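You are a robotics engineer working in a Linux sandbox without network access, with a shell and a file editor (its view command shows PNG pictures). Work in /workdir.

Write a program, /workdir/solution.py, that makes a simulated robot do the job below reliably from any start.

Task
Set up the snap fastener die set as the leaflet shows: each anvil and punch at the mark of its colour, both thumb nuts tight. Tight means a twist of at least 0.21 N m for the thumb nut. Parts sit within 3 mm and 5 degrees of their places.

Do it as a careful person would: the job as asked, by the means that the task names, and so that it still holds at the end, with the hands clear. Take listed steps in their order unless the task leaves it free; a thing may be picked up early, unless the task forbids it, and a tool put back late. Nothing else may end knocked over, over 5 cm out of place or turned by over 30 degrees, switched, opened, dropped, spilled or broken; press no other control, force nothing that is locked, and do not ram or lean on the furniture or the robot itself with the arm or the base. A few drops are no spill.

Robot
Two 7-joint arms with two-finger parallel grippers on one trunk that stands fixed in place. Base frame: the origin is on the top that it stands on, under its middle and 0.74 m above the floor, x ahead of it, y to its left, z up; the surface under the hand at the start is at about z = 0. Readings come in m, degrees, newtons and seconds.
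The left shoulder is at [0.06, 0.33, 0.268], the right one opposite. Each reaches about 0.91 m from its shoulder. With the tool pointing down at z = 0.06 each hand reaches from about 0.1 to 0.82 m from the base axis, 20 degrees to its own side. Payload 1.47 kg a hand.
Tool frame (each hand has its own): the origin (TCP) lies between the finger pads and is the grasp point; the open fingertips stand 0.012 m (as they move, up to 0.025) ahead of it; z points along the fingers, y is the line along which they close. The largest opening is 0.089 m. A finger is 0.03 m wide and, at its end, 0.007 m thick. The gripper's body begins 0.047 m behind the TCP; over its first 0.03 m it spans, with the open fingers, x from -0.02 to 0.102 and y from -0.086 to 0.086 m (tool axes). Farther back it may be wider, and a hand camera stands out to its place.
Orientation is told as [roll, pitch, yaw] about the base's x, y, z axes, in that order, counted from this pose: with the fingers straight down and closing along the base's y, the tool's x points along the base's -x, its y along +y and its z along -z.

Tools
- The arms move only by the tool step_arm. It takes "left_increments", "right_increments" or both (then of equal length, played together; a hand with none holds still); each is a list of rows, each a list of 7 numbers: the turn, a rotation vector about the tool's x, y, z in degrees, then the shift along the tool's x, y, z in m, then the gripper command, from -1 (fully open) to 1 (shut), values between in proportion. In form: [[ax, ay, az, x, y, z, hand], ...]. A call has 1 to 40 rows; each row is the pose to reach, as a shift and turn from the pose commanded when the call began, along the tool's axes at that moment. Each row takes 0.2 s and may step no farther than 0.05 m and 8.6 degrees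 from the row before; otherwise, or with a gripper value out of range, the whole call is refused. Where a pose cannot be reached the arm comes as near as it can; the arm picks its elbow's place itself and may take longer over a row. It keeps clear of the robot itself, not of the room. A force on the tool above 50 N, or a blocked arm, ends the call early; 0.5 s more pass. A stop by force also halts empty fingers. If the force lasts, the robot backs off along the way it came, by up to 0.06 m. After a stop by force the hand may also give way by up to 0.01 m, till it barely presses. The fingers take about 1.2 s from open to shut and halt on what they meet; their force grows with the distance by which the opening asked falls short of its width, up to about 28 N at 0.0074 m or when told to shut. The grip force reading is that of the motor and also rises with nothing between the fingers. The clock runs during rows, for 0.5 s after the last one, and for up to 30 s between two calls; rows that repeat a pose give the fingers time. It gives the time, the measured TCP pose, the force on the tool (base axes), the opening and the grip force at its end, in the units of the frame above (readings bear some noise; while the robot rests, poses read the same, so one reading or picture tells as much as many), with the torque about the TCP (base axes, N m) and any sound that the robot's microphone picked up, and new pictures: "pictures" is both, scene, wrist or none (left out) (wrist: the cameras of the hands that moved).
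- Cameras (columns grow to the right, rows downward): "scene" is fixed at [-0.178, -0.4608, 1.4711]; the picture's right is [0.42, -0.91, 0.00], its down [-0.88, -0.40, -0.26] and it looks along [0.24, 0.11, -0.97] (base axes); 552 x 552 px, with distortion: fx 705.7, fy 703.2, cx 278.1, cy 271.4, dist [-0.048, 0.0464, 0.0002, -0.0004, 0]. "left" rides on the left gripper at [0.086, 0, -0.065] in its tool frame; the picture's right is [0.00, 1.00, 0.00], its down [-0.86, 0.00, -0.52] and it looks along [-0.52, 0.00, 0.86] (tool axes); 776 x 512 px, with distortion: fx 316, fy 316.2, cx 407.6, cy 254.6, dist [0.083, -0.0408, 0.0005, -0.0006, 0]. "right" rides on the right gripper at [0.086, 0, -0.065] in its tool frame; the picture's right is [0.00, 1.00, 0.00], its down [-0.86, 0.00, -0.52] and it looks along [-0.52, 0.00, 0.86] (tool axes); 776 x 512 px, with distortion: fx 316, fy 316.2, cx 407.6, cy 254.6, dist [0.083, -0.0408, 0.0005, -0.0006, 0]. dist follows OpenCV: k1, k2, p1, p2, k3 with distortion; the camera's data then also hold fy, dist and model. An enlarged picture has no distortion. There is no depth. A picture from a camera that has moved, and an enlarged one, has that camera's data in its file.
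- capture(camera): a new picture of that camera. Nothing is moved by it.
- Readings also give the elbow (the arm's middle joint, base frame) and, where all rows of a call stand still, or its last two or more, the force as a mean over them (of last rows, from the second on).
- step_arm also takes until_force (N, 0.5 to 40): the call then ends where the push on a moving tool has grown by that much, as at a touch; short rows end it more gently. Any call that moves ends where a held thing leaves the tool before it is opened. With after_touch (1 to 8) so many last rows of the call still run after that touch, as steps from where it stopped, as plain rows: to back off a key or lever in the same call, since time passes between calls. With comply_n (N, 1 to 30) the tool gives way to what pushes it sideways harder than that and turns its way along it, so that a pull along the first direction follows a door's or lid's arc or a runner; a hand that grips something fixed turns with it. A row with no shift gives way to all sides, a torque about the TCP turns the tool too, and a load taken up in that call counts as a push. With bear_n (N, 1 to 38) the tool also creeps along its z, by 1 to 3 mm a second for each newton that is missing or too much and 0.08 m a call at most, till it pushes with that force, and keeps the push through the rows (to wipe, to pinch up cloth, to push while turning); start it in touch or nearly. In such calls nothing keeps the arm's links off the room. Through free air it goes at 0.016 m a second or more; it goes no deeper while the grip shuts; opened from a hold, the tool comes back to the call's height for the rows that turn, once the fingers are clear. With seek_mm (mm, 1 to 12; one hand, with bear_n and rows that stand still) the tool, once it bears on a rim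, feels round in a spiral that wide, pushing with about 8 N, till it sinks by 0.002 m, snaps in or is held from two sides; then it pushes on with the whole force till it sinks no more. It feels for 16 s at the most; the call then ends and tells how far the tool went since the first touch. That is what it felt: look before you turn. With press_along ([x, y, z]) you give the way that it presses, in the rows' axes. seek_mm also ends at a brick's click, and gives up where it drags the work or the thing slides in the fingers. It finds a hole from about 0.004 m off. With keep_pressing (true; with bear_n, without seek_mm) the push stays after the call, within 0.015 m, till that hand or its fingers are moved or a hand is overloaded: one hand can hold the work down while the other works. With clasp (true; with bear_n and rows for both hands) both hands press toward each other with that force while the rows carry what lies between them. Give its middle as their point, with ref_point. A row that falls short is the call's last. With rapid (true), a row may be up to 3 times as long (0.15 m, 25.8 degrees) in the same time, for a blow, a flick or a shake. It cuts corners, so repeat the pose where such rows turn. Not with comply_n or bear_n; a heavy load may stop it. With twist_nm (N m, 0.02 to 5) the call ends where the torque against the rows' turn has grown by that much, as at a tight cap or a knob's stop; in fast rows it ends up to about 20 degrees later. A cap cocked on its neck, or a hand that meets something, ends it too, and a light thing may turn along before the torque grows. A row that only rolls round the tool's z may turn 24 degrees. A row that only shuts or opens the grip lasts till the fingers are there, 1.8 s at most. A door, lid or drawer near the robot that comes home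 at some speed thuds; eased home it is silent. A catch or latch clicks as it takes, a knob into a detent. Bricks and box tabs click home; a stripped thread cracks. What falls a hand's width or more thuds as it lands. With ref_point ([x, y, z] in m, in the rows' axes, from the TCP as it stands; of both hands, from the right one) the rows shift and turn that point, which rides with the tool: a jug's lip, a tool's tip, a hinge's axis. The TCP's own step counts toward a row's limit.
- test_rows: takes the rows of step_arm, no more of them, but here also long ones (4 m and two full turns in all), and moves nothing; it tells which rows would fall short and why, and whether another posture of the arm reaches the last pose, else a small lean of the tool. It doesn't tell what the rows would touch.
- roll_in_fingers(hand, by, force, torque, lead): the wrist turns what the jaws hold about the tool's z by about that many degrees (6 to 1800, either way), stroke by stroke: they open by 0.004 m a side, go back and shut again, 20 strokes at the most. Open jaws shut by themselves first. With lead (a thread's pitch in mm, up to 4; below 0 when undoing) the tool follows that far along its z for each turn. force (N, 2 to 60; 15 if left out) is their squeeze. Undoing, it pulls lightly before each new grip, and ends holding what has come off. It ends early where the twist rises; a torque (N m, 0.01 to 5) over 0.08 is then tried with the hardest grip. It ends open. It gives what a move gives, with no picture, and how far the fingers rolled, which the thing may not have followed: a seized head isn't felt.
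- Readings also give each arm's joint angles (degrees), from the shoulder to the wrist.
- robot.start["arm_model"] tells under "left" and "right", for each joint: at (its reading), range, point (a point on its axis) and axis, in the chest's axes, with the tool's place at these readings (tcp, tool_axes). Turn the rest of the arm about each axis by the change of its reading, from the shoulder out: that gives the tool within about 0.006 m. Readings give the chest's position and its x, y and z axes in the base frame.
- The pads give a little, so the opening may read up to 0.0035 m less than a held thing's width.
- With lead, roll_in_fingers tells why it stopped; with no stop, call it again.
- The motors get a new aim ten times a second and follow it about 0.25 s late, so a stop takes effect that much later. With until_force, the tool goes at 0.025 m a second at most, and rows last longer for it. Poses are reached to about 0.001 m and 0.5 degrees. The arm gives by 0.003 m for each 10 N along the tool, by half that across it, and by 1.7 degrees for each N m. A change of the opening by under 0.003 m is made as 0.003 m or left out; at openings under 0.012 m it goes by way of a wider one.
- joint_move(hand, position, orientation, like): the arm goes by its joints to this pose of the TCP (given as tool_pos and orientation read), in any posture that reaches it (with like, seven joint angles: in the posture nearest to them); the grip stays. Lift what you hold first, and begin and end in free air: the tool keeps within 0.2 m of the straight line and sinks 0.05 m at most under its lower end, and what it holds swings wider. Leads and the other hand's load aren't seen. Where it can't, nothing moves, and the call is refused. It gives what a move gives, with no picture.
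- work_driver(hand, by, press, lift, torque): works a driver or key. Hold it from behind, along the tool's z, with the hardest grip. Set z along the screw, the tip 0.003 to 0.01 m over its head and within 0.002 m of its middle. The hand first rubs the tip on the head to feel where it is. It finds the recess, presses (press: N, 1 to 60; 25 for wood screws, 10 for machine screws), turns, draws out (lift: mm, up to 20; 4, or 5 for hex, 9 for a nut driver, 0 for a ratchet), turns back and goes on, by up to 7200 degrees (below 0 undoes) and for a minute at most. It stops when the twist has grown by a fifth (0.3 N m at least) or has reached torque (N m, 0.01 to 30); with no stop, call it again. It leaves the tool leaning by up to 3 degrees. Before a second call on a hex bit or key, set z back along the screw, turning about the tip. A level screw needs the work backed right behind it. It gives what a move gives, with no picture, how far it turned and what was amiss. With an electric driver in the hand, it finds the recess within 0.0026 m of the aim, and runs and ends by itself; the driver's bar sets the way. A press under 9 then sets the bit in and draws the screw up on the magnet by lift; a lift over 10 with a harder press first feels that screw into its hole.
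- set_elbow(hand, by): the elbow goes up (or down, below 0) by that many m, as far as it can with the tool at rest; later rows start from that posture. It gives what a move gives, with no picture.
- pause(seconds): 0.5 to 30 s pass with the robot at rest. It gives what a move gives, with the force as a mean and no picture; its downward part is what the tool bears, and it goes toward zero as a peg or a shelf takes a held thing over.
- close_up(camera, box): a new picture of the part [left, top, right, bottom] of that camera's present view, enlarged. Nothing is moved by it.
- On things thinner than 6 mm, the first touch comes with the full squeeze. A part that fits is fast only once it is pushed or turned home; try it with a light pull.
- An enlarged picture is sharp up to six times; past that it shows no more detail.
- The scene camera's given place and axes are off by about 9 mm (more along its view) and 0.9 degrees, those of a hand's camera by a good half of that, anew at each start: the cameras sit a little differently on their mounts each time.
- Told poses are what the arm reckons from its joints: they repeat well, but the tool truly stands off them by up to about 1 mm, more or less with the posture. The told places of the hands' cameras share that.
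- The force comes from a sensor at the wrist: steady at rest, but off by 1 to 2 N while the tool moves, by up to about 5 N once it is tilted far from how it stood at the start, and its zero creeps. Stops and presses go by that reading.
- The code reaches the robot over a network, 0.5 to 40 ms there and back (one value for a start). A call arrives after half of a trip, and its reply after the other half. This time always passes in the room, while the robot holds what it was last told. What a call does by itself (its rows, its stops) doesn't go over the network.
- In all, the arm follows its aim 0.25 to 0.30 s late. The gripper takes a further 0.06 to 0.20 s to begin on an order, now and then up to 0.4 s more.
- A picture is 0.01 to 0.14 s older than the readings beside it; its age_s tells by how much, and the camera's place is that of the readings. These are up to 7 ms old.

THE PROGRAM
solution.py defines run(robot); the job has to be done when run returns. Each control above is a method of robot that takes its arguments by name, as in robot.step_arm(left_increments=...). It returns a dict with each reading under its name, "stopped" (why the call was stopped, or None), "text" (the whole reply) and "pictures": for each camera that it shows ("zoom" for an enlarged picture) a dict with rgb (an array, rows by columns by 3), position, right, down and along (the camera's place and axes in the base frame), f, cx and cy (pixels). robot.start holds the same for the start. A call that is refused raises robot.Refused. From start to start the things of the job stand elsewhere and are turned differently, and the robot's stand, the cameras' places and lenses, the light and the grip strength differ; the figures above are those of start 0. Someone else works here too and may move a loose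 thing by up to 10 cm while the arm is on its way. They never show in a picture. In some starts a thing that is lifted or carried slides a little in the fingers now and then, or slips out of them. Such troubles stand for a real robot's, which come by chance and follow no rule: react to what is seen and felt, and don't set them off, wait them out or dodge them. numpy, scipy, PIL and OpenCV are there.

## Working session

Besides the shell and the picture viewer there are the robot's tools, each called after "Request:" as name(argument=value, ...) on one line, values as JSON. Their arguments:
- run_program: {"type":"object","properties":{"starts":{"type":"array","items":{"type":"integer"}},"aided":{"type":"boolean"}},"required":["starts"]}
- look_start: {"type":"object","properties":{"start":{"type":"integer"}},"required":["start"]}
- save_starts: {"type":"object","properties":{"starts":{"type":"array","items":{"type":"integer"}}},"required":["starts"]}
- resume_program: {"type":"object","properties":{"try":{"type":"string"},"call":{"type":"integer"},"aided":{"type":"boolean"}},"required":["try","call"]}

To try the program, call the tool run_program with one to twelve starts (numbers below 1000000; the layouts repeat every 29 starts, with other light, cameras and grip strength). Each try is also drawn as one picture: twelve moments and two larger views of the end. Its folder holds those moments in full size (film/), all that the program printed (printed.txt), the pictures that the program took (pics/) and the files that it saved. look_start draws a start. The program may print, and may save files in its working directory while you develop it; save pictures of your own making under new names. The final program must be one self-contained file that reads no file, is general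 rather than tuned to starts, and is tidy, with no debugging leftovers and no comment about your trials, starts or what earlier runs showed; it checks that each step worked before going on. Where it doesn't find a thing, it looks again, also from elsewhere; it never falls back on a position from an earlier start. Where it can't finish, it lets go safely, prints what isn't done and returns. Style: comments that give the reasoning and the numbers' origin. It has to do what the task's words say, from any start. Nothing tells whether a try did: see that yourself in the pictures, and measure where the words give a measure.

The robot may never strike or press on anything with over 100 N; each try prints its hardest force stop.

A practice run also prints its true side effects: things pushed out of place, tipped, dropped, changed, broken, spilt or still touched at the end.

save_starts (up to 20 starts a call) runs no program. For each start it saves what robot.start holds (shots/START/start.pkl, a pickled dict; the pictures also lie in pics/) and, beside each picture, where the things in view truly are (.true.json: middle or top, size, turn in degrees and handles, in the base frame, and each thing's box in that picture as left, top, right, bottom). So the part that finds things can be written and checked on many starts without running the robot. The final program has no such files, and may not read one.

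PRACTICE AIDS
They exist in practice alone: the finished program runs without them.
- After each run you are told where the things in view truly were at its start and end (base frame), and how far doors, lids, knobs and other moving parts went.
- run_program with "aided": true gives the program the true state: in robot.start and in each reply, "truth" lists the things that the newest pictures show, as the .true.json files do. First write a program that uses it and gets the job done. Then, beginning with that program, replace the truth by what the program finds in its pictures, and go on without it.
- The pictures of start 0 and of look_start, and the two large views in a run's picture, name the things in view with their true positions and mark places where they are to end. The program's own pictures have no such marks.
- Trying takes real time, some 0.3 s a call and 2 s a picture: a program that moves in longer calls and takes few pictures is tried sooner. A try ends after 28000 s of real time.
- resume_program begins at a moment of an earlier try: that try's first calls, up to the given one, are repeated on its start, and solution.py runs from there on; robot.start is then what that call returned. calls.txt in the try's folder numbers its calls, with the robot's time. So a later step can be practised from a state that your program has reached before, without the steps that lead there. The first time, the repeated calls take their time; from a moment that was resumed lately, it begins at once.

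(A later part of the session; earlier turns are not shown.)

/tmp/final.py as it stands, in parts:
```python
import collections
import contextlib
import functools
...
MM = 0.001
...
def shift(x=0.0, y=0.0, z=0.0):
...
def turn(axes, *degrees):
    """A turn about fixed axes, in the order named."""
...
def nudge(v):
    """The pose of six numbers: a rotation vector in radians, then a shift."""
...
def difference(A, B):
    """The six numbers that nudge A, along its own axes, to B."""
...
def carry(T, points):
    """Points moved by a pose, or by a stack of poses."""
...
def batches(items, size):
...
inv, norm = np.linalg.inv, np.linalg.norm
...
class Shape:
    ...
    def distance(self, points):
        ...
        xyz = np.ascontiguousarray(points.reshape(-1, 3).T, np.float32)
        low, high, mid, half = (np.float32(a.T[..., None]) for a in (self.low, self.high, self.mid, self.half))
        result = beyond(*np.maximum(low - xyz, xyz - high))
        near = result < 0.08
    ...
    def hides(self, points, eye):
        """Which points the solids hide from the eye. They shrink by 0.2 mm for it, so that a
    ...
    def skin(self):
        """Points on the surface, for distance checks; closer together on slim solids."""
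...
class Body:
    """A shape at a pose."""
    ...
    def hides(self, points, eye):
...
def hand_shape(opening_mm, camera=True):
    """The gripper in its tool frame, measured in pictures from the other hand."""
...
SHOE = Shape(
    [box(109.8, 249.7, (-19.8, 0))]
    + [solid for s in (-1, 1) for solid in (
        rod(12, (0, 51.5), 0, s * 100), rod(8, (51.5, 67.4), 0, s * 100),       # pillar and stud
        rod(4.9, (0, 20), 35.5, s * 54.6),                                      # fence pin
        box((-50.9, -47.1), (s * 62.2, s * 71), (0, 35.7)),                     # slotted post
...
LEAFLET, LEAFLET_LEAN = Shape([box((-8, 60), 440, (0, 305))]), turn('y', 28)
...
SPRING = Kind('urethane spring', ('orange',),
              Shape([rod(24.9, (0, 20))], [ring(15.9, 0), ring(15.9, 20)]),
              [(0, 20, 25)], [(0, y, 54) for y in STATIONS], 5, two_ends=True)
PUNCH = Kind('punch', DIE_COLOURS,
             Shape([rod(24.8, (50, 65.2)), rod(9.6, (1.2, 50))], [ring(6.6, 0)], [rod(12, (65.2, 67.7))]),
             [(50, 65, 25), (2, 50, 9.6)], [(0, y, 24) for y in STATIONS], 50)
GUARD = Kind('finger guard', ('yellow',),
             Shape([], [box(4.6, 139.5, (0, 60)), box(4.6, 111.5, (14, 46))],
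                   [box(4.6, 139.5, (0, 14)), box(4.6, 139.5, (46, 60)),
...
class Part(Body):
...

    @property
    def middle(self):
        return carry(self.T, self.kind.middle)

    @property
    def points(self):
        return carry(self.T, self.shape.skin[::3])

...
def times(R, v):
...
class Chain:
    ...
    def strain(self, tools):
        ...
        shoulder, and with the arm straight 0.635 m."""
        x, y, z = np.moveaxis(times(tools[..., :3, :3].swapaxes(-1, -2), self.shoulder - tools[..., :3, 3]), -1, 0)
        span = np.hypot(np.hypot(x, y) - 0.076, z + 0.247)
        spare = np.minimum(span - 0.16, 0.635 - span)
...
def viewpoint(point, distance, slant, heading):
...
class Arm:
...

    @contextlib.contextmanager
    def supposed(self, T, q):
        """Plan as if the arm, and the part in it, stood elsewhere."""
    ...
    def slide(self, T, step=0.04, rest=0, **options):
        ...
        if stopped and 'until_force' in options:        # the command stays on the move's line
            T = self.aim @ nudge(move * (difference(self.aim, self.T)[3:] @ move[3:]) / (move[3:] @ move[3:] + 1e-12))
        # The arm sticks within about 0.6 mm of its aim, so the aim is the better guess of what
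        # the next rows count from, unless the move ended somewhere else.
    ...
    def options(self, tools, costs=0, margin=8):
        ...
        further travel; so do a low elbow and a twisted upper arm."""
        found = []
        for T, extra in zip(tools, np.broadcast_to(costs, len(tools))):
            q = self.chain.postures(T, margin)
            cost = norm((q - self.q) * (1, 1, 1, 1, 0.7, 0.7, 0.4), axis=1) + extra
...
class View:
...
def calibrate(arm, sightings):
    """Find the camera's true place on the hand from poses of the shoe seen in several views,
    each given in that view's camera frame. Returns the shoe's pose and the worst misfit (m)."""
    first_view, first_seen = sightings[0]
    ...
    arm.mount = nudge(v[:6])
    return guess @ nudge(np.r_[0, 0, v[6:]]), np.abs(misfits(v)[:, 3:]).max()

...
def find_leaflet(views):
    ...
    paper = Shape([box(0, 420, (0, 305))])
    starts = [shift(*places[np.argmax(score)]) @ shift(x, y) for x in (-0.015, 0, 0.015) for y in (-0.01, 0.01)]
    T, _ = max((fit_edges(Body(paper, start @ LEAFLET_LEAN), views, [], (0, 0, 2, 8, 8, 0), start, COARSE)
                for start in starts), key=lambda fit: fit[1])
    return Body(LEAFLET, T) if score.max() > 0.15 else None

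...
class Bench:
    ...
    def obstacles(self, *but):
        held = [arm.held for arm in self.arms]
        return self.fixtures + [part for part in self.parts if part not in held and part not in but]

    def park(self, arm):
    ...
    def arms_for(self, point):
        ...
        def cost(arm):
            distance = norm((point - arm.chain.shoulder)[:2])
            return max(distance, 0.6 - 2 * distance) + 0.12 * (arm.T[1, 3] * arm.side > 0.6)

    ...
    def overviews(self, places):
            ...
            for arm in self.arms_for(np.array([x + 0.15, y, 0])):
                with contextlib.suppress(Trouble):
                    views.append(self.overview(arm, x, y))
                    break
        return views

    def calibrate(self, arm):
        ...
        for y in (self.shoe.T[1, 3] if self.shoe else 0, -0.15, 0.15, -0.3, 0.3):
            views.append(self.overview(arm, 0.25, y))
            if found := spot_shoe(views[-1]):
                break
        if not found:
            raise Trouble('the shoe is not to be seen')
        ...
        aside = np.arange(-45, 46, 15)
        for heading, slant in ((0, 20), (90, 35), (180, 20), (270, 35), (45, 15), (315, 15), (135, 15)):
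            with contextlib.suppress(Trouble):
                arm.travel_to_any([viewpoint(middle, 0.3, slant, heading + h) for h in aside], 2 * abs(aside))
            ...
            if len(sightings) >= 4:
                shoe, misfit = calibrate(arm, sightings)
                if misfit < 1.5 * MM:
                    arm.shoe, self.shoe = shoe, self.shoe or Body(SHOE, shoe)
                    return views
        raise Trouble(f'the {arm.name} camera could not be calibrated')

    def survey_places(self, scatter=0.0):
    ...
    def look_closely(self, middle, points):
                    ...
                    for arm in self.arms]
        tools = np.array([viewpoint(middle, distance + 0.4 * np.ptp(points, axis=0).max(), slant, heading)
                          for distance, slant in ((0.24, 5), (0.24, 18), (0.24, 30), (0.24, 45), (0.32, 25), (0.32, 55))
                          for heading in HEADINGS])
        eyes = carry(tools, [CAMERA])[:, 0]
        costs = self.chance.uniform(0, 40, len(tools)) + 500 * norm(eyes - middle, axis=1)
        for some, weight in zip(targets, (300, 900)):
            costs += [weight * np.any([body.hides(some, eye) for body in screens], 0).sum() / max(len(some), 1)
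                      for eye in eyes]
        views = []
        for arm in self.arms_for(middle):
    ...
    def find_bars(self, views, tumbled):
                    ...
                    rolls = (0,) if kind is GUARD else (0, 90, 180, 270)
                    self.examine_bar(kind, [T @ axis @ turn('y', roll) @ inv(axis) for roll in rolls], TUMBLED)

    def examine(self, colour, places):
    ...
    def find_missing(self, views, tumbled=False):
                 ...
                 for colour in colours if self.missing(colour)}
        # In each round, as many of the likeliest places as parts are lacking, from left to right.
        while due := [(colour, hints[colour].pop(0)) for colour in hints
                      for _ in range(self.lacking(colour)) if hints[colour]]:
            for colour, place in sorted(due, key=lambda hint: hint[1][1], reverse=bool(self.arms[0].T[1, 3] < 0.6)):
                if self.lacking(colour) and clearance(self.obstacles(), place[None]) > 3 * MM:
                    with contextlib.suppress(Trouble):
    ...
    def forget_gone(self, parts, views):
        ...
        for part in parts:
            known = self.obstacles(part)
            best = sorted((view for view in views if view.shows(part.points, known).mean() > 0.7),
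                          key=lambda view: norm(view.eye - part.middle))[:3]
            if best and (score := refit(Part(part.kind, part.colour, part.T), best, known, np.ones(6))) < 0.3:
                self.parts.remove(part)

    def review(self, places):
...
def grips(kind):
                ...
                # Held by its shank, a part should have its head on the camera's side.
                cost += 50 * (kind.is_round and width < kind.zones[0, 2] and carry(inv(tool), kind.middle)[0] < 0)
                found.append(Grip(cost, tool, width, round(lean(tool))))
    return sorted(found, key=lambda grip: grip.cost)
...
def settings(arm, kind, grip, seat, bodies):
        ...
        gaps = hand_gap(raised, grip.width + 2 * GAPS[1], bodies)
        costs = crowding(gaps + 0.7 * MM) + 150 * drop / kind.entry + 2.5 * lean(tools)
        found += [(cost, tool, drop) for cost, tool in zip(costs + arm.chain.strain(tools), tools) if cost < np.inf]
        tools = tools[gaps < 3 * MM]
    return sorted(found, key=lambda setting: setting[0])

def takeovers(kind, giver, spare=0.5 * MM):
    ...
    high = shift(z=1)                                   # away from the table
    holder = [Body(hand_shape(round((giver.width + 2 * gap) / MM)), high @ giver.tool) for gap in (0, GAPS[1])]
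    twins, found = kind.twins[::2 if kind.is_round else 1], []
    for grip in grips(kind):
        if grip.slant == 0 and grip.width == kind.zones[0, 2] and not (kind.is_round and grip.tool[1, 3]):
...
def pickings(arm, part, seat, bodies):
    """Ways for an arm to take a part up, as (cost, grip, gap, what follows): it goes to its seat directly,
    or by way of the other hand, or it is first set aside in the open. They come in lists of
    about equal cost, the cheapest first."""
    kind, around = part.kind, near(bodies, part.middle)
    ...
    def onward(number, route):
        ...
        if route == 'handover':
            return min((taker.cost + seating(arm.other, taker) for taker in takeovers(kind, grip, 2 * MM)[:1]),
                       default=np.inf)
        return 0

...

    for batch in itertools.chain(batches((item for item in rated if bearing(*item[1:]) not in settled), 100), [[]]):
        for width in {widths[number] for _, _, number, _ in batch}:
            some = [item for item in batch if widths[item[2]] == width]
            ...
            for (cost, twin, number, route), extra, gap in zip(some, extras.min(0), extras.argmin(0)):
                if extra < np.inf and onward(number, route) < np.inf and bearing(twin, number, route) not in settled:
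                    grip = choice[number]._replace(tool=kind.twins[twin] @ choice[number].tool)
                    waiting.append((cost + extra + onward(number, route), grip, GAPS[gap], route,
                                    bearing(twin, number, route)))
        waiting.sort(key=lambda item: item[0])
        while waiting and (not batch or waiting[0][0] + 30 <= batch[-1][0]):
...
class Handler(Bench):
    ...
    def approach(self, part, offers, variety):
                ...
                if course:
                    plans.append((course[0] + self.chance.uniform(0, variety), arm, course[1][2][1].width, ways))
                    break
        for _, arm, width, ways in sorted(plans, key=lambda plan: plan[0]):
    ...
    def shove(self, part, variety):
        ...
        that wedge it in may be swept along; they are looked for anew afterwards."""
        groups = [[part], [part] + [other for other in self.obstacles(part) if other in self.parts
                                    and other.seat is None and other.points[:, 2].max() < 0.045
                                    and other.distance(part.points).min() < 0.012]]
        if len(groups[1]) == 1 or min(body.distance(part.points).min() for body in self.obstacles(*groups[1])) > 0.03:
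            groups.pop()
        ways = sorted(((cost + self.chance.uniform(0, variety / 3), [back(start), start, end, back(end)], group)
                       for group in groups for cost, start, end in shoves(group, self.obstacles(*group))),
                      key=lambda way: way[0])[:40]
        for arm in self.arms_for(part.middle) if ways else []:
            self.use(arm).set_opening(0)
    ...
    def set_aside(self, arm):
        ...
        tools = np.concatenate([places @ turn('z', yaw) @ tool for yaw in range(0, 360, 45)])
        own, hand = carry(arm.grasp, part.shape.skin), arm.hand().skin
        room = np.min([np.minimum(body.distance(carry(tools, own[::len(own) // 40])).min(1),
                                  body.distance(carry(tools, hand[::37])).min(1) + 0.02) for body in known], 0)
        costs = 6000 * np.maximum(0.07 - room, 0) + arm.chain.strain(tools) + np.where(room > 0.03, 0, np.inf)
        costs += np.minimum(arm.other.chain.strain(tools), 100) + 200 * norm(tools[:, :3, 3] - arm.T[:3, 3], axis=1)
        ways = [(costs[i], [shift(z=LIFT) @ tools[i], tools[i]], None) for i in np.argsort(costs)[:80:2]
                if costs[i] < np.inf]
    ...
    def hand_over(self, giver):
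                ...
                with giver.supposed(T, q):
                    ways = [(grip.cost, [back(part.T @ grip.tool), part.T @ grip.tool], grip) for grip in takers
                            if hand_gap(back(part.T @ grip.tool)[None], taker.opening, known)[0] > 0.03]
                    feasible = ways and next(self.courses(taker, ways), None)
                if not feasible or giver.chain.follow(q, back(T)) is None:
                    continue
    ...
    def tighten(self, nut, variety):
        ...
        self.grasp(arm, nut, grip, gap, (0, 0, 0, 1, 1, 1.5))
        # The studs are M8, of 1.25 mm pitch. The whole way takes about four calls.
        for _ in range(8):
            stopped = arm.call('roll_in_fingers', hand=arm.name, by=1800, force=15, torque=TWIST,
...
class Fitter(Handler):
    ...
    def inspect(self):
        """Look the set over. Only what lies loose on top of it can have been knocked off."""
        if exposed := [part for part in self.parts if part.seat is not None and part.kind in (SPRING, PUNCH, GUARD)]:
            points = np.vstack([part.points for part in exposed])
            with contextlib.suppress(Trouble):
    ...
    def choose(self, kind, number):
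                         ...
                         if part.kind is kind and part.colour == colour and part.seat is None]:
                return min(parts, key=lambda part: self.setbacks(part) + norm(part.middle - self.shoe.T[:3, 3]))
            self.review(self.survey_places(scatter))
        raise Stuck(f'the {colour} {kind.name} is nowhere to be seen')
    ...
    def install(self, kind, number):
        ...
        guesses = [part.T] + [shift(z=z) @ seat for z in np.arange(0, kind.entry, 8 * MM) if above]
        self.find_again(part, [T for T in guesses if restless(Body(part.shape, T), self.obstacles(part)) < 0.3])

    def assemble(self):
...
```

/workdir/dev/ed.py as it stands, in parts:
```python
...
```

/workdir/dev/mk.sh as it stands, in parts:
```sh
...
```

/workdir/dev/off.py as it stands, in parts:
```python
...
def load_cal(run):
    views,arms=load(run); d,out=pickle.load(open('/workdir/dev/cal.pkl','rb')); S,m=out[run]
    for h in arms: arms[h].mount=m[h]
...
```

```bash
cd /workdir; cp -r src src_bak23; cat > /tmp/e1.py <<'EOF'
import sys; sys.path.insert(0,'/workdir/dev')
from ed import *
sub('a','import collections\n','''"""Sets up the snap fastener die set in the leaflet's order, by sight and touch.

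1. Each hand camera is calibrated on the bolted shoe, whose coloured marks also tell which die
   goes where. The table is surveyed, and each part's pose is found by fitting the edges of its
   shape to close-ups from two sides.
2. For each part a grip is chosen from which it can be seated. A part that lies the wrong way up
   is passed to the other hand; one in a narrow place is first set aside or pushed into the open.
3. Over its seat the part is lined up by sight, lowered by feel and let go, and then looked at.
   The thumb nuts are run down till the wrist feels their twist.
4. When a step goes wrong, the hands are freed, the part is searched for, and the step is tried
   again in another way.
"""
import collections
''')
sub('a','''        low, high, mid, half = (np.float32(a.T[..., None]) for a in (self.low, self.high, self.mid, self.half))
''','''        low, high, mid, half = (np.float32(array.T[..., None])
                                for array in (self.low, self.high, self.mid, self.half))
''')
sub('c','''        x, y, z = np.moveaxis(times(tools[..., :3, :3].swapaxes(-1, -2), self.shoulder - tools[..., :3, 3]), -1, 0)
''','''        shoulder = times(tools[..., :3, :3].swapaxes(-1, -2), self.shoulder - tools[..., :3, 3])
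        x, y, z = np.moveaxis(shoulder, -1, 0)
''')
sub('d','''            T = self.aim @ nudge(move * (difference(self.aim, self.T)[3:] @ move[3:]) / (move[3:] @ move[3:] + 1e-12))
''','''            share = difference(self.aim, self.T)[3:] @ move[3:] / (move[3:] @ move[3:] + 1e-12)
            T = self.aim @ nudge(share * move)
''')
sub('g','''    starts = [shift(*places[np.argmax(score)]) @ shift(x, y) for x in (-0.015, 0, 0.015) for y in (-0.01, 0.01)]
    T, _ = max((fit_edges(Body(paper, start @ LEAFLET_LEAN), views, [], (0, 0, 2, 8, 8, 0), start, COARSE)
                for start in starts), key=lambda fit: fit[1])
''','''    feet = [shift(*places[np.argmax(score)] + (x, y, 0)) for x in (-0.015, 0, 0.015) for y in (-0.01, 0.01)]
    T, _ = max((fit_edges(Body(paper, foot @ LEAFLET_LEAN), views, [], (0, 0, 2, 8, 8, 0), foot, COARSE)
                for foot in feet), key=lambda fit: fit[1])
''')
sub('h','''        tools = np.array([viewpoint(middle, distance + 0.4 * np.ptp(points, axis=0).max(), slant, heading)
                          for distance, slant in ((0.24, 5), (0.24, 18), (0.24, 30), (0.24, 45), (0.32, 25), (0.32, 55))
                          for heading in HEADINGS])
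''','''        stands = ((0.24, 5), (0.24, 18), (0.24, 30), (0.24, 45), (0.32, 25), (0.32, 55))
        tools = np.array([viewpoint(middle, distance + 0.4 * np.ptp(points, axis=0).max(), slant, heading)
                          for distance, slant in stands for heading in HEADINGS])
''')
sub('h','''            costs += [weight * np.any([body.hides(some, eye) for body in screens], 0).sum() / max(len(some), 1)
                      for eye in eyes]
''','''            hidden = [np.any([body.hides(some, eye) for body in screens], 0).sum() for eye in eyes]
            costs += weight * np.array(hidden) / max(len(some), 1)
''')
sub('h','''                    self.examine_bar(kind, [T @ axis @ turn('y', roll) @ inv(axis) for roll in rolls], TUMBLED)
''','''                    attitudes = [T @ axis @ turn('y', roll) @ inv(axis) for roll in rolls]
                    self.examine_bar(kind, attitudes, TUMBLED)
''')
sub('h','''        # In each round, as many of the likeliest places as parts are lacking, from left to right.
''','''        # In each round, as many of the likeliest places as parts are lacking, beginning on the
        # side of the arm that is at work.
''')
sub('h','''            for colour, place in sorted(due, key=lambda hint: hint[1][1], reverse=bool(self.arms[0].T[1, 3] < 0.6)):
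''','''            for colour, place in sorted(due, key=lambda hint: hint[1][1], reverse=not self.arms[0].is_out):
''')
sub('h','''0.12 * (arm.T[1, 3] * arm.side > 0.6)''','''0.12 * arm.is_out''')
sub('d','''    @contextlib.contextmanager
    def supposed''','''    @property
    def is_out(self):
        """Whether the hand is out to its own side, where it is parked."""
        return bool(self.T[1, 3] * self.side > 0.6)

    @contextlib.contextmanager
    def supposed''')
sub('h','''            if best and (score := refit(Part(part.kind, part.colour, part.T), best, known, np.ones(6))) < 0.3:
                log('  gone', part, score)  # DEV
''','''            if best and refit(Part(part.kind, part.colour, part.T), best, known, np.ones(6)) < 0.3:
                log('  gone', part)  # DEV
''')
sub('i','''                cost += 50 * (kind.is_round and width < kind.zones[0, 2] and carry(inv(tool), kind.middle)[0] < 0)
''','''                if kind.is_round and width < kind.zones[0, 2] and carry(inv(tool), kind.middle)[0] < 0:
                    cost += 50
''')
sub('i','''        costs = crowding(gaps + 0.7 * MM) + 150 * drop / kind.entry + 2.5 * lean(tools)
        found += [(cost, tool, drop) for cost, tool in zip(costs + arm.chain.strain(tools), tools) if cost < np.inf]
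''','''        costs = crowding(gaps + 0.7 * MM) + 150 * drop / kind.entry + 2.5 * lean(tools)
        costs += arm.chain.strain(tools)
        found += [(cost, tool, drop) for cost, tool in zip(costs, tools) if cost < np.inf]
''')
sub('i','''    holder = [Body(hand_shape(round((giver.width + 2 * gap) / MM)), high @ giver.tool) for gap in (0, GAPS[1])]
''','''    holder = [Body(hand_shape(round((giver.width + 2 * gap) / MM)), high @ giver.tool)
              for gap in (0, GAPS[1])]
''')
sub('i','''            return min((taker.cost + seating(arm.other, taker) for taker in takeovers(kind, grip, 2 * MM)[:1]),
                       default=np.inf)
''','''            takers = takeovers(kind, grip, 2 * MM)
            return takers[0].cost + seating(arm.other, takers[0]) if takers else np.inf
''')
sub('i','''    for batch in itertools.chain(batches((item for item in rated if bearing(*item[1:]) not in settled), 100), [[]]):
''','''    untried = (item for item in rated if bearing(*item[1:]) not in settled)
    for batch in itertools.chain(batches(untried, 100), [[]]):
''')
sub('i','''                if extra < np.inf and onward(number, route) < np.inf and bearing(twin, number, route) not in settled:
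                    grip = choice[number]._replace(tool=kind.twins[twin] @ choice[number].tool)
                    waiting.append((cost + extra + onward(number, route), grip, GAPS[gap], route,
                                    bearing(twin, number, route)))
''','''                key = bearing(twin, number, route)
                if extra < np.inf and onward(number, route) < np.inf and key not in settled:
                    grip = choice[number]._replace(tool=kind.twins[twin] @ choice[number].tool)
                    waiting.append((cost + extra + onward(number, route), grip, GAPS[gap], route, key))
''')
sub('i','''    """Ways for an arm to take a part up, as (cost, grip, gap, what follows): it goes to its seat directly,
    or by way of the other hand, or it is first set aside in the open. They come in lists of
    about equal cost, the cheapest first."""''','''    """Ways for an arm to take a part up, as (cost, grip, gap, what follows): it goes to its seat
    directly, or by way of the other hand, or it is first set aside in the open. They come in
    lists of about equal cost, the cheapest first."""''')
sub('j','''                    plans.append((course[0] + self.chance.uniform(0, variety), arm, course[1][2][1].width, ways))
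''','''                    cost, (_, _, (_, grip, _, _)), _ = course
                    plans.append((cost + self.chance.uniform(0, variety), arm, grip.width, ways))
''')
sub('j','''        groups = [[part], [part] + [other for other in self.obstacles(part) if other in self.parts
                                    and other.seat is None and other.points[:, 2].max() < 0.045
                                    and other.distance(part.points).min() < 0.012]]
        if len(groups[1]) == 1 or min(body.distance(part.points).min() for body in self.obstacles(*groups[1])) > 0.03:
            groups.pop()
        ways = sorted(((cost + self.chance.uniform(0, variety / 3), [back(start), start, end, back(end)], group)
                       for group in groups for cost, start, end in shoves(group, self.obstacles(*group))),
                      key=lambda way: way[0])[:40]
''','''        wedges = [other for other in self.obstacles(part) if other in self.parts and other.seat is None
                  and other.points[:, 2].max() < 0.045 and other.distance(part.points).min() < 0.012]
        groups = [[part]]
        if wedges and min(body.distance(part.points).min() for body in self.obstacles(part, *wedges)) < 0.03:
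            groups.append([part, *wedges])
        ways = [(cost + self.chance.uniform(0, variety / 3), [back(start), start, end, back(end)], group)
                for group in groups for cost, start, end in shoves(group, self.obstacles(*group))]
        ways = sorted(ways, key=lambda way: way[0])[:40]
''')
sub('j','''        own, hand = carry(arm.grasp, part.shape.skin), arm.hand().skin
        room = np.min([np.minimum(body.distance(carry(tools, own[::len(own) // 40])).min(1),
                                  body.distance(carry(tools, hand[::37])).min(1) + 0.02) for body in known], 0)
        costs = 6000 * np.maximum(0.07 - room, 0) + arm.chain.strain(tools) + np.where(room > 0.03, 0, np.inf)
        costs += np.minimum(arm.other.chain.strain(tools), 100) + 200 * norm(tools[:, :3, 3] - arm.T[:3, 3], axis=1)
''','''        own = carry(tools @ arm.grasp, part.shape.skin[::len(part.shape.skin) // 40])
        hand = carry(tools, arm.hand().skin[::37])
        room = np.min([np.minimum(body.distance(own).min(1), body.distance(hand).min(1) + 0.02)
                       for body in known], 0)
        costs = (np.where(room > 0.03, 6000 * np.maximum(0.07 - room, 0), np.inf) + arm.chain.strain(tools)
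                 + np.minimum(arm.other.chain.strain(tools), 100)
                 + 200 * norm(tools[:, :3, 3] - arm.T[:3, 3], axis=1))
''')
sub('j','''        found = []
        for tilt, heading, roll in itertools.product(range(30, 91, 15), range(-60, 61, 30), range(0, 360, 30)):
''','''        found, attitudes = [], itertools.product(range(30, 91, 15), range(-60, 61, 30), range(0, 360, 30))
        for tilt, heading, roll in attitudes:
''')
sub('j','''                    ways = [(grip.cost, [back(part.T @ grip.tool), part.T @ grip.tool], grip) for grip in takers
                            if hand_gap(back(part.T @ grip.tool)[None], taker.opening, known)[0] > 0.03]
''','''                    ways = [(grip.cost, [back(part.T @ grip.tool), part.T @ grip.tool], grip)
                            for grip in takers
                            if hand_gap(back(part.T @ grip.tool)[None], taker.opening, known)[0] > 0.03]
''')
sub('j','''        # The studs are M8, of 1.25 mm pitch. The whole way takes about four calls.
''','''        # The studs are M8, of 1.25 mm pitch, so the way down is 5.6 turns. A call ends after a
        # minute or so, which is 2.5 turns with a free wrist and fewer with a cramped one.
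''')
sub('k','''        if exposed := [part for part in self.parts if part.seat is not None and part.kind in (SPRING, PUNCH, GUARD)]:
''','''        exposed = [part for part in self.parts if part.seat is not None and part.kind in (SPRING, PUNCH, GUARD)]
        if exposed:
'''.replace("[part for part in self.parts if part.seat is not None and part.kind in (SPRING, PUNCH, GUARD)]","[part for part in self.parts\n                   if part.seat is not None and part.kind in (SPRING, PUNCH, GUARD)]"))
sub('k','''                return min(parts, key=lambda part: self.setbacks(part) + norm(part.middle - self.shoe.T[:3, 3]))
''','''                return min(parts, key=lambda part: (self.setbacks(part), norm((part.T - self.shoe.T)[:3, 3])))
''')
sub('k','''        self.find_again(part, [T for T in guesses if restless(Body(part.shape, T), self.obstacles(part)) < 0.3])
''','''        known = self.obstacles(part)
        self.find_again(part, [T for T in guesses if restless(Body(part.shape, T), known) < 0.3])
''')
# calibration: go on past an unreachable overview, and drop a sighting that does not agree
sub('h','''            views.append(self.overview(arm, 0.25, y))
            if found := spot_shoe(views[-1]):
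                break
''','''            with contextlib.suppress(Trouble):
                views.append(self.overview(arm, 0.25, y))
                if found := spot_shoe(views[-1]):
                    break
''')
sub('h','''        for heading, slant in ((0, 20), (90, 35), (180, 20), (270, 35), (45, 15), (315, 15), (135, 15)):
''','''        for heading, slant in ((0, 20), (90, 35), (180, 20), (270, 35), (45, 15), (315, 15), (135, 15),
                               (225, 15), (0, 35), (90, 15), (270, 15)):
''')
sub('h','''                shoe, misfit = calibrate(arm, sightings)
                log(arm.name, 'shoe', shoe[:3, 3], 'misfit', misfit, self.marks)  # DEV
                if misfit < 1.5 * MM:
                    arm.shoe, self.shoe = shoe, self.shoe or Body(SHOE, shoe)
                    return views
''','''                shoe, misfits = calibrate(arm, sightings)
                log(arm.name, 'shoe', shoe[:3, 3], 'misfit', misfits.max(), self.marks)  # DEV
                if misfits.max() < 1.5 * MM:        # the tool itself is off by up to 1 mm
                    arm.shoe, self.shoe = shoe, self.shoe or Body(SHOE, shoe)
                    return views
                if len(sightings) > 4:
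                    del sightings[np.argmax(misfits)]
''')
sub('f','''Returns the shoe's pose and the worst misfit (m)."""''','''Returns the shoe's pose and each misfit (m)."""''')
sub('f','np.abs(misfits(v)[:, 3:]).max()','np.abs(misfits(v)[:, 3:]).max(1)')
EOF
python3 /tmp/e1.py; cat src/*.py | grep -v '# DEV$' > /tmp/final.py; awk 'length($0)>110 {print FNR": "$0}' /tmp/final.py
cat > dev/unused.py <<'EOF'
import ast,sys,collections,re
src=open(sys.argv[1]).read(); t=ast.parse(src)
loads=collections.Counter(n.id for n in ast.walk(t) if isinstance(n,ast.Name) and isinstance(n.ctx,ast.Load))
attrs=collections.Counter(n.attr for n in ast.walk(t) if isinstance(n,ast.Attribute) and isinstance(n.ctx,ast.Load))
for n in ast.walk(t):
    if isinstance(n,(ast.FunctionDef,ast.ClassDef)) and not loads[n.name] and not attrs[n.name]: print('unused def',n.name)
    if isinstance(n,ast.Attribute) and isinstance(n.ctx,ast.Store) and not attrs[n.attr]: print('unused attr',n.attr,n.lineno)
    if isinstance(n,ast.FunctionDef):
        l={m.id for m in ast.walk(n) if isinstance(m,ast.Name) and isinstance(m.ctx,ast.Load)}
        s={m.id for m in ast.walk(n) if isinstance(m,ast.Name) and isinstance(m.ctx,ast.Store)}|{a.arg for a in n.args.args}
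        u=s-l-{'_','self'}
        if u: print('unused local',n.name,u)
for n in t.body:
    if isinstance(n,ast.Assign):
        for m in ast.walk(n.targets[0]):
            if isinstance(m,ast.Name) and not loads[m.id]: print('unused global',m.id)
import builtins
defined={n.id for n in ast.walk(t) if isinstance(n,ast.Name) and isinstance(n.ctx,ast.Store)}|{n.name for n in ast.walk(t) if isinstance(n,(ast.FunctionDef,ast.ClassDef))}|{n.arg for n in ast.walk(t) if isinstance(n,ast.arg)}|{(a.asname or a.name) for n in ast.walk(t) if isinstance(n,(ast.Import,ast.ImportFrom)) for a in n.names}|set(dir(builtins))|{n.name for n in ast.walk(t) if isinstance(n,ast.ExceptHandler)}
print('undefined',set(loads)-defined)
EOF
python3 dev/unused.py /tmp/final.py
```

```text
unused def run
unused def __str__
undefined set()
```

```bash
cd /workdir; python3 - <<'EOF'
import sys; sys.path.insert(0,'/workdir/dev')
from ed import *
sub('j','''        # The studs are M8, of 1.25 mm pitch, so the way down is 5.6 turns. A call ends after a
        # minute or so, which is 2.5 turns with a free wrist and fewer with a cramped one.
''','''        # The studs are M8, of 1.25 mm pitch, so the way down is 5.6 turns. That takes several
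        # calls, since one may end before its five turns without having met a stop.
''')
EOF
dev/mk.sh run_work
```

```text
(no output)
```

Request:
run_program(starts=[17,18,19,1,3,9], aided=true)

```text
start 17: the program ran to its end; ended at 1188 s after 514 calls; force stops 0; side effects: none; picture: runs/024_start17/film.png
truly, at the start (base frame, m): anvil middle [0.388, 0.295, 0.013], turned -162.0 degrees; punch middle [0.507, 0.299, 0.01], turned -70.0 degrees; urethane spring middle [0.255, -0.291, 0.01], turned -17.0 degrees; anvil middle [0.258, 0.212, 0.013], turned -85.0 degrees; punch middle [0.267, 0.487, 0.01], turned 20.0 degrees; urethane spring middle [0.39, -0.439, 0.01], turned 81.0 degrees; anvil middle [0.264, 0.413, 0.013], turned -41.0 degrees; punch middle [0.411, 0.221, 0.01], turned -10.0 degrees; cloth fence middle [0.409, 0.039, 0.008], turned 80.0 degrees; guide plate middle [0.374, -0.218, 0.01], turned 96.0 degrees; pillar spacer middle [0.447, -0.342, 0.02], turned 142.0 degrees; pillar spacer middle [0.467, -0.002, 0.02], turned -7.0 degrees; finger guard middle [0.425, 0.39, 0.035], turned -90.0 degrees; thumb nut middle [0.121, -0.182, 0.009], turned 78.0 degrees; thumb nut middle [0.191, -0.251, 0.009], turned 30.0 degrees; leaflet middle [0.604, 0.04, 0.133], turned -90.0 degrees
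truly, at the end (base frame, m): anvil middle [0.295, 0.085, 0.021], turned 166.0 degrees; punch middle [0.294, 0.085, 0.078], turned -38.0 degrees; urethane spring middle [0.295, -0.005, 0.084], turned 17.0 degrees; anvil middle [0.295, 0.04, 0.021], turned -86.0 degrees; punch middle [0.295, 0.04, 0.078], turned -37.0 degrees; urethane spring middle [0.295, 0.085, 0.084], turned -180.0 degrees; anvil middle [0.295, -0.005, 0.021], turned -42.0 degrees; punch middle [0.295, -0.005, 0.078], turned -63.0 degrees; urethane spring middle [0.295, 0.039, 0.084], turned -49.0 degrees; cloth fence middle [0.331, 0.039, 0.028], turned 90.0 degrees; guide plate middle [0.295, 0.04, 0.07], turned 90.0 degrees; pillar spacer middle [0.295, 0.14, 0.04], turned -142.0 degrees; pillar spacer middle [0.295, -0.06, 0.04], turned -22.0 degrees; finger guard middle [0.251, 0.04, 0.06], turned 90.0 degrees; thumb nut middle [0.295, -0.06, 0.083], turned -4.0 degrees; thumb nut middle [0.295, 0.14, 0.083], turned -23.0 degrees
due []

start 18: the program ran to its end; ended at 1189 s after 548 calls; force stops 0; side effects: none; picture: runs/024_start18/film.png
truly, at the start (base frame, m): anvil middle [0.109, 0.208, 0.013], turned 172.0 degrees; punch middle [0.34, 0.177, 0.01], turned 104.0 degrees; urethane spring middle [0.427, 0.058, 0.01], turned 124.0 degrees; anvil middle [0.173, 0.255, 0.013], turned 46.0 degrees; punch middle [0.297, 0.397, 0.01], turned -21.0 degrees; urethane spring middle [0.16, 0.073, 0.01], turned 138.0 degrees; anvil middle [0.242, 0.441, 0.013], turned -179.0 degrees; punch middle [0.335, 0.31, 0.038], turned -90.0 degrees; urethane spring middle [0.137, -0.228, 0.01], turned 158.0 degrees; cloth fence middle [0.207, 0.151, 0.008], turned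 -94.0 degrees; guide plate middle [0.438, -0.205, 0.01], turned -95.0 degrees; pillar spacer middle [0.071, -0.211, 0.02], turned 125.0 degrees; pillar spacer middle [0.377, -0.12, 0.02], turned 140.0 degrees; finger guard middle [0.425, 0.39, 0.035], turned -90.0 degrees; thumb nut middle [0.314, -0.284, 0.009], turned 155.0 degrees; thumb nut middle [0.255, -0.355, 0.009], turned 121.0 degrees
truly, at the end (base frame, m): anvil middle [0.295, 0.085, 0.021], turned -126.0 degrees; punch middle [0.295, 0.086, 0.078], turned -23.0 degrees; urethane spring middle [0.295, -0.005, 0.084], turned 120.0 degrees; anvil middle [0.295, 0.04, 0.021], turned 111.0 degrees; punch middle [0.295, 0.041, 0.078], turned 68.0 degrees; urethane spring middle [0.296, 0.04, 0.084], turned 123.0 degrees; anvil middle [0.295, -0.005, 0.021], turned 93.0 degrees; punch middle [0.295, -0.004, 0.078], turned -135.0 degrees; urethane spring middle [0.295, 0.086, 0.084], turned 70.0 degrees; cloth fence middle [0.331, 0.04, 0.028], turned -90.0 degrees; guide plate middle [0.295, 0.041, 0.07], turned 90.0 degrees; pillar spacer middle [0.295, 0.14, 0.04], turned 6.0 degrees; pillar spacer middle [0.295, -0.061, 0.04], turned 138.0 degrees; finger guard middle [0.251, 0.04, 0.06], turned -90.0 degrees; thumb nut middle [0.295, -0.06, 0.083], turned -152.0 degrees; thumb nut middle [0.295, 0.14, 0.083], turned 85.0 degrees
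due []

start 19: the program ran to its end; ended at 1287 s after 582 calls; force stops 0; side effects: none; picture: runs/024_start19/film.png
truly, at the start (base frame, m): anvil middle [0.188, 0.104, 0.013], turned 91.0 degrees; punch middle [0.244, 0.09, 0.034], turned 73.0 degrees; urethane spring middle [0.143, -0.134, 0.01], turned -85.0 degrees; anvil middle [0.074, 0.08, 0.013], turned -174.0 degrees; punch middle [0.275, 0.313, 0.01], turned 138.0 degrees; urethane spring middle [0.346, -0.374, 0.01], turned 8.0 degrees; anvil middle [0.043, 0.15, 0.013], turned -70.0 degrees; punch middle [0.335, 0.21, 0.038], turned -90.0 degrees; urethane spring middle [0.538, -0.367, 0.01], turned -44.0 degrees; cloth fence middle [0.576, 0.245, 0.008], turned 118.0 degrees; guide plate middle [0.429, -0.09, 0.01], turned -68.0 degrees; pillar spacer middle [0.288, -0.334, 0.02], turned 99.0 degrees; pillar spacer middle [0.226, -0.259, 0.02], turned -136.0 degrees; finger guard middle [0.425, 0.29, 0.035], turned -90.0 degrees; thumb nut middle [0.203, -0.315, 0.009], turned -77.0 degrees; thumb nut middle [0.42, -0.529, 0.009], turned 118.0 degrees
truly, at the end (base frame, m): anvil middle [0.295, -0.015, 0.021], turned 62.0 degrees; punch middle [0.296, -0.015, 0.078], turned -88.0 degrees; urethane spring middle [0.296, -0.105, 0.084], turned -40.0 degrees; anvil middle [0.295, -0.06, 0.021], turned 155.0 degrees; punch middle [0.296, -0.06, 0.078], turned -85.0 degrees; urethane spring middle [0.295, -0.06, 0.084], turned 53.0 degrees; anvil middle [0.295, -0.105, 0.021], turned 18.0 degrees; punch middle [0.295, -0.104, 0.078], turned -120.0 degrees; urethane spring middle [0.296, -0.014, 0.084], turned 1.0 degrees; cloth fence middle [0.331, -0.06, 0.028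], turned 90.0 degrees; guide plate middle [0.295, -0.06, 0.07], turned -90.0 degrees; pillar spacer middle [0.295, 0.04, 0.04], turned 39.0 degrees; pillar spacer middle [0.295, -0.16, 0.04], turned -121.0 degrees; finger guard middle [0.251, -0.06, 0.06], turned -90.0 degrees; thumb nut middle [0.295, -0.16, 0.083], turned -98.0 degrees; thumb nut middle [0.295, 0.04, 0.083], turned 171.0 degrees
The blue punch: it has slipped out.
due []

start 1: the program ran to its end; ended at 1302 s after 598 calls; force stops 0; side effects: none; picture: runs/024_start1/film.png
truly, at the start (base frame, m): anvil middle [0.225, 0.101, 0.013], turned -117.0 degrees; punch middle [0.335, -0.008, 0.011], turned -60.0 degrees; urethane spring middle [0.189, -0.289, 0.01], turned 118.0 degrees; anvil middle [0.276, 0.019, 0.013], turned 110.0 degrees; punch middle [0.335, 0.16, 0.038], turned -90.0 degrees; anvil middle [0.115, 0.126, 0.013], turned -60.0 degrees; punch middle [0.335, 0.11, 0.038], turned -90.0 degrees; urethane spring middle [0.263, -0.523, 0.01], turned -135.0 degrees; cloth fence middle [0.112, -0.08, 0.008], turned 137.0 degrees; guide plate middle [0.338, -0.432, 0.01], turned 88.0 degrees; pillar spacer middle [0.415, -0.354, 0.02], turned -83.0 degrees; finger guard middle [0.425, 0.19, 0.035], turned -90.0 degrees; thumb nut middle [0.146, -0.608, 0.009], turned -100.0 degrees; thumb nut middle [0.415, -0.565, 0.009], turned -37.0 degrees; leaflet middle [0.557, -0.059, 0.133], turned -88.0 degrees
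truly, at the end (base frame, m): anvil middle [0.295, -0.115, 0.021], turned 151.0 degrees; punch middle [0.295, -0.114, 0.078], turned 14.0 degrees; urethane spring middle [0.295, -0.205, 0.084], turned 163.0 degrees; anvil middle [0.295, -0.16, 0.021], turned -140.0 degrees; punch middle [0.295, -0.16, 0.078], turned -120.0 degrees; urethane spring middle [0.295, -0.16, 0.084], turned -50.0 degrees; anvil middle [0.295, -0.205, 0.021], turned -132.0 degrees; punch middle [0.295, -0.205, 0.078], turned -120.0 degrees; urethane spring middle [0.295, -0.115, 0.084], turned -45.0 degrees; cloth fence middle [0.33, -0.16, 0.028], turned 90.0 degrees; guide plate middle [0.295, -0.16, 0.07], turned 90.0 degrees; pillar spacer middle [0.295, -0.26, 0.04], turned 105.0 degrees; pillar spacer middle [0.295, -0.059, 0.04], turned -37.0 degrees; finger guard middle [0.251, -0.16, 0.06], turned -90.0 degrees; thumb nut middle [0.295, -0.06, 0.083], turned -3.0 degrees; thumb nut middle [0.295, -0.26, 0.083], turned 42.0 degrees
The white cloth fence: it cannot be seated from this grip.
due []

start 3: the program ran to its end; ended at 1225 s after 550 calls; force stops 0; side effects: none; picture: runs/024_start3/film.png
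truly, at the start (base frame, m): anvil middle [0.188, 0.207, 0.013], turned 55.0 degrees; punch middle [0.418, 0.124, 0.01], turned -77.0 degrees; urethane spring middle [0.217, -0.279, 0.01], turned 111.0 degrees; anvil middle [0.284, 0.143, 0.013], turned 47.0 degrees; punch middle [0.377, 0.302, 0.01], turned 15.0 degrees; urethane spring middle [0.497, -0.199, 0.01], turned -163.0 degrees; anvil middle [0.162, 0.202, 0.013], turned 86.0 degrees; punch middle [0.335, 0.21, 0.038], turned -90.0 degrees; urethane spring middle [0.414, -0.516, 0.01], turned 34.0 degrees; cloth fence middle [0.417, 0.017, 0.008], turned 33.0 degrees; guide plate middle [0.342, -0.359, 0.01], turned -55.0 degrees; pillar spacer middle [0.529, -0.27, 0.02], turned -75.0 degrees; pillar spacer middle [0.181, -0.114, 0.02], turned 135.0 degrees; finger guard middle [0.425, 0.29, 0.035], turned -90.0 degrees; thumb nut middle [0.155, -0.441, 0.009], turned 163.0 degrees; thumb nut middle [0.175, -0.384, 0.009], turned 53.0 degrees
truly, at the end (base frame, m): anvil middle [0.295, -0.015, 0.021], turned -10.0 degrees; punch middle [0.295, -0.016, 0.078], turned -36.0 degrees; urethane spring middle [0.295, -0.105, 0.084], turned 67.0 degrees; anvil middle [0.295, -0.06, 0.021], turned 29.0 degrees; punch middle [0.295, -0.06, 0.078], turned 123.0 degrees; urethane spring middle [0.295, -0.06, 0.084], turned -134.0 degrees; anvil middle [0.295, -0.105, 0.021], turned 146.0 degrees; punch middle [0.295, -0.105, 0.078], turned -120.0 degrees; urethane spring middle [0.295, -0.016, 0.084], turned 121.0 degrees; cloth fence middle [0.33, -0.06, 0.028], turned 90.0 degrees; guide plate middle [0.295, -0.06, 0.07], turned 90.0 degrees; pillar spacer middle [0.295, 0.04, 0.04], turned -30.0 degrees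; pillar spacer middle [0.295, -0.16, 0.04], turned 136.0 degrees; finger guard middle [0.251, -0.06, 0.06], turned 90.0 degrees; thumb nut middle [0.295, 0.04, 0.083], turned 163.0 degrees; thumb nut middle [0.295, -0.16, 0.083], turned 12.0 degrees
due []

start 9: the program ran to its end; ended at 1503 s after 654 calls; force stops 0; side effects: none; picture: runs/024_start9/film.png
truly, at the start (base frame, m): anvil middle [0.139, 0.071, 0.013], turned 12.0 degrees; punch middle [0.425, 0.019, 0.01], turned 100.0 degrees; urethane spring middle [0.252, -0.381, 0.01], turned 64.0 degrees; anvil middle [0.313, 0.052, 0.013], turned -161.0 degrees; punch middle [0.367, 0.206, 0.01], turned 16.0 degrees; urethane spring middle [0.142, -0.409, 0.01], turned 176.0 degrees; anvil middle [0.275, 0.26, 0.011], turned 161.0 degrees; punch middle [0.335, 0.16, 0.038], turned -90.0 degrees; urethane spring middle [0.547, -0.339, 0.01], turned 31.0 degrees; cloth fence middle [0.47, 0.154, 0.008], turned 87.0 degrees; guide plate middle [0.379, -0.288, 0.01], turned -110.0 degrees; pillar spacer middle [0.184, -0.286, 0.02], turned -126.0 degrees; pillar spacer middle [0.45, -0.08, 0.02], turned -47.0 degrees; finger guard middle [0.425, 0.24, 0.035], turned -90.0 degrees; thumb nut middle [0.2, -0.428, 0.009], turned 111.0 degrees; thumb nut middle [0.384, -0.462, 0.009], turned -146.0 degrees
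truly, at the end (base frame, m): anvil middle [0.295, -0.065, 0.021], turned -58.0 degrees; punch middle [0.295, -0.064, 0.078], turned -71.0 degrees; urethane spring middle [0.296, -0.154, 0.084], turned 58.0 degrees; anvil middle [0.295, -0.11, 0.021], turned 169.0 degrees; punch middle [0.295, -0.109, 0.078], turned 109.0 degrees; urethane spring middle [0.295, -0.109, 0.084], turned 176.0 degrees; anvil middle [0.295, -0.155, 0.021], turned 117.0 degrees; punch middle [0.295, -0.154, 0.078], turned -121.0 degrees; urethane spring middle [0.295, -0.064, 0.084], turned 71.0 degrees; cloth fence middle [0.331, -0.11, 0.028], turned 90.0 degrees; guide plate middle [0.295, -0.11, 0.07], turned -90.0 degrees; pillar spacer middle [0.295, -0.01, 0.04], turned 160.0 degrees; pillar spacer middle [0.295, -0.21, 0.04], turned -62.0 degrees; finger guard middle [0.251, -0.115, 0.068], turned -90.0 degrees; thumb nut middle [0.295, -0.21, 0.083], turned 158.0 degrees; thumb nut middle [0.295, -0.01, 0.083], turned -59.0 degrees
The green anvil: it is not where it was.
The blue punch: the blue punch has slipped out.
due []
```

```bash
cd /workdir; tail -22 runs/024_start9/log.txt | cut -c1-220; tail -26 runs/024_start9/replies.txt | cut -c1-330; ls runs/024_start9/pics | tail -8
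```

```text
[1685s c591 #141]    posture off right [ 24.1   4.  -10.4 156.  102.9  86.   79.9] [ 33.6    4.16 -19.89 155.88 103.14  86.56  80.  ]
[1685s c592 #142]   held blue punch score 0.97 0.97 TRUE-EST [0.6 0.8 0. ] tilt 90 vs 90 change [ 0.   -0.16  0.5  -1.84  0.62 -0.42]
[1685s c592 #142] handover blue punch at [0.34 0.12 0.19] leans 90.0 89.89510117388615 cost 26.479591836734663
[1687s c594 #143]   hover blue punch score 0.96 TRUE-EST [ 0.4  0.8 -0. ] tilt 90 vs 91 moved [0.22 0.15 0.01] turned [ 0.17 -0.15 -0.  ]
[1701s c605 #143] insert blue punch right cost 4 drop 0.0 lean 0
[1702s c606 #144]   held blue punch score 0.9 0.9 TRUE-EST [-0.2  0.9 -1.3] tilt 1 vs 0 change [ 0.03 -0.34  0.   -0.36  0.19 -0.24]
[1704s c609 #145]   held blue punch score 0.87 0.87 TRUE-EST [-0.7  1.  -0.4] tilt 1 vs 0 change [-0.1  -0.12  0.   -0.12  0.13  0.06]
[1704s c609 #145]   shoe 0.89 [ 0.    0.    0.01 -0.76 -0.43  0.05]
[1709s c611 #145]   down: height 1.1 drop 0.0 off [0.77 0.68] force [-1.1 -0.3  4.2] [-0.08 -0.02  0.01]
[1714s c615 #146]   seated blue punch 0.92 [-1.28 -1.46  0.    2.07 -0.18  0.54] True
[1714s c615 #146] == checkpoint 615 finger guard 0
[1723s c622 #146] pick yellow finger guard left direct cost 36 slant 0 width 5 gap 0.007 lean 3 [(124, 'left'), (207, 'right')]
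[1724s c624 #147]   hover yellow finger guard score 0.94 TRUE-EST [ 0.4  1.1 -2.8] tilt 0 vs 3 moved [-1.17  2.16  0.05] turned [ 0.18 -0.49  1.15]
[1733s c631 #147] insert yellow finger guard left cost 0 drop 0.0 lean 0
[1736s c632 #148]   far 0.9 [-0.29 -1.05 -0.28 -2.38  0.12 -0.18]
[1736s c632 #148]   held yellow finger guard score 0.65 0.9 TRUE-EST [ 0.  -2.3 -3.4] tilt 3 vs 1 change [-0.29 -1.05 -0.28 -2.38  0.12 -0.18]
[1740s c635 #149]   held yellow finger guard score 0.83 0.83 TRUE-EST [-0.2 -1.6 -3.5] tilt 4 vs 1 change [-0.13  1.38  0.06  0.2  -0.13  0.01]
[1740s c635 #149]   shoe 0.95 [ 0.   -0.   -0.02 -0.14  0.2   0.1 ]
[1742s c637 #149]   down: height 25.3 drop 0.0 off [0.34 0.  ] force [ 0.5  0.5 -0.2] [-0.13  0.11 -0.04]
[1748s c638 #149]   seek: height 10.0 off [0.24 3.1 ] force [0.2 1.6 1.7] [-0.24  0.11 -0.08]
[1751s c642 #150]   seated yellow finger guard 0.85 [ 0.65  0.55 -0.07 -0.94  2.34  0.36] True
[1765s c654 #152] END []
629 left joint_move  [[0.4245, 0.2364, 0.2669], [0.7, 0.4, -0.5], [-0.09, 0.12, -0.03], 0.0049] None []
630 left joint_move  [[0.2511, -0.1099, 0.2751], [0.7, 0.6, -0.5], [-0.11, 0.12, -0.03], 0.0049] None []
631 left joint_move  [[0.2512, -0.1094, 0.1548], [0.6, 0.4, -0.4], [-0.1, 0.11, -0.03], 0.0049] None []
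632 left close_up  [None, None, None, None] None []
633 left step_arm {'left_increments': (1, [0.2911, 1.055, 0.2808, 0.0021, -0.0, 0.0101, 1.0])} [[0.2504, -0.1123, 0.1449], [0.4, 0.4, -0.3], [-0.08, 0.09, -0.04], 0.0049] None []
634 left step_arm {'left_increments': (1, [0.0, 0.0, -0.0, -0.0003, 0.0001, 0.014, 1.0]), 'until_force': 6} [[0.2513, -0.1118, 0.131], [0.6, 0.5, -0.2], [-0.1, 0.11, -0.03], 0.0049] None []
635 left close_up  [None, None, None, None] None []
636 left step_arm {'left_increments': (2, [0.1281, -1.3782, -0.0336, -0.0001, 0.0003, 0.0029, 1.0])} [[0.2511, -0.1118, 0.1278], [0.7, 0.5, -0.3], [-0.1, 0.12, -0.03], 0.0049] None []
637 left step_arm {'left_increments': (8, [-0.0, 0.0, 0.0, 0.0002, 0.0002, 0.03, 1.0]), 'until_force': 6} [[0.2513, -0.1114, 0.1239], [0.5, 0.5, -0.2], [-0.13, 0.11, -0.04], 0.0049] stopped in row 3 (left hand): the force on the tool changed by as much as was asked; the commanded pose now lies on the row's line, as far along as 
638 left step_arm {'left_increments': (3, [-0.0, 0.0, 0.0, 0.0, 0.0, 0.0, 1.0]), 'bear_n': 12, 'seek_mm': 4, 'press_along': [0.00565018143814171, 0.007357334335806007, 0.9999569716148728]} [[0.2512, -0.1083, 0.1086], [0.2, 1.6, 1.7], [-0.24, 0.11, -0.08], 0.0049] stopped in row 3 (left hand): it sank and bears again, or is held 
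639 left step_arm {'left_increments': (2, [0.0, 0.0, -0.0, 0.0, 0.0, 0.0, 0.7072])} [[0.2512, -0.1084, 0.1086], [0.7, 0.7, 0.1], [-0.12, 0.12, -0.05], 0.0128] None []
640 left step_arm {'left_increments': (2, [0.0, 0.0, -0.0, 0.0, 0.0, -0.02, 0.7072])} [[0.2512, -0.1053, 0.1283], [0.7, 0.9, -0.1], [-0.15, 0.12, -0.07], 0.0128] None []
641 left step_arm {'left_increments': (1, [0.0, 0.0, -0.0, 0.0, 0.0, -0.035, 0.7072])} [[0.2513, -0.1011, 0.1627], [0.4, 0.6, 0.3], [-0.1, 0.08, -0.05], 0.0128] None []
642 left close_up  [None, None, None, None] None []
643 left joint_move  [[0.2523, -0.101, 0.2828], [0.5, 0.7, 0.0], [-0.11, 0.09, -0.06], 0.0128] None []
644 left joint_move  [[0.4225, 0.1077, 0.2443], [0.1, 1.0, 0.3], [-0.15, 0.04, -0.03], 0.0128] None []
645 left joint_move  [[0.438, 0.3544, 0.2148], [0.8, -0.2, -0.1], [-0.02, 0.14, 0.0], 0.0128] None []
646 left joint_move  [[0.3468, 0.554, 0.3328], [0.7, 0.5, -0.2], [-0.12, 0.13, -0.01], 0.0128] None []
647 left joint_move  [[0.1604, 0.6188, 0.45], [1.0, 0.2, 0.2], [-0.06, 0.17, -0.03], 0.0128] None []
648 left joint_move  [[0.1602, 0.6198, 0.3301], [0.4, 0.0, 0.2], [-0.03, 0.08, -0.04], 0.0128] None []
649 right joint_move  [[0.2779, -0.1638, 0.2693], [-0.4, 0.2, 0.9], [-0.04, -0.07, 0.0], 0.0317] None []
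650 right close_up  [None, None, None, None] None []
651 right joint_move  [[0.2584, -0.1013, 0.2763], [0.0, -0.2, 1.0], [0.03, -0.01, 0.01], 0.0317] None []
652 right close_up  [None, None, None, None] None []
653 right joint_move  [[0.349, -0.3785, 0.3211], [-0.2, -0.4, 0.9], [0.04, -0.03, 0.01], 0.0317] None []
654 right joint_move  [[0.1598, -0.6198, 0.3297], [0.0, -0.2, 0.8], [0.03, -0.01, 0.01], 0.0317] None []
690_zoom.json
690_zoom.png
697_zoom.json
697_zoom.png
705_zoom.json
705_zoom.png
707_zoom.json
707_zoom.png
```

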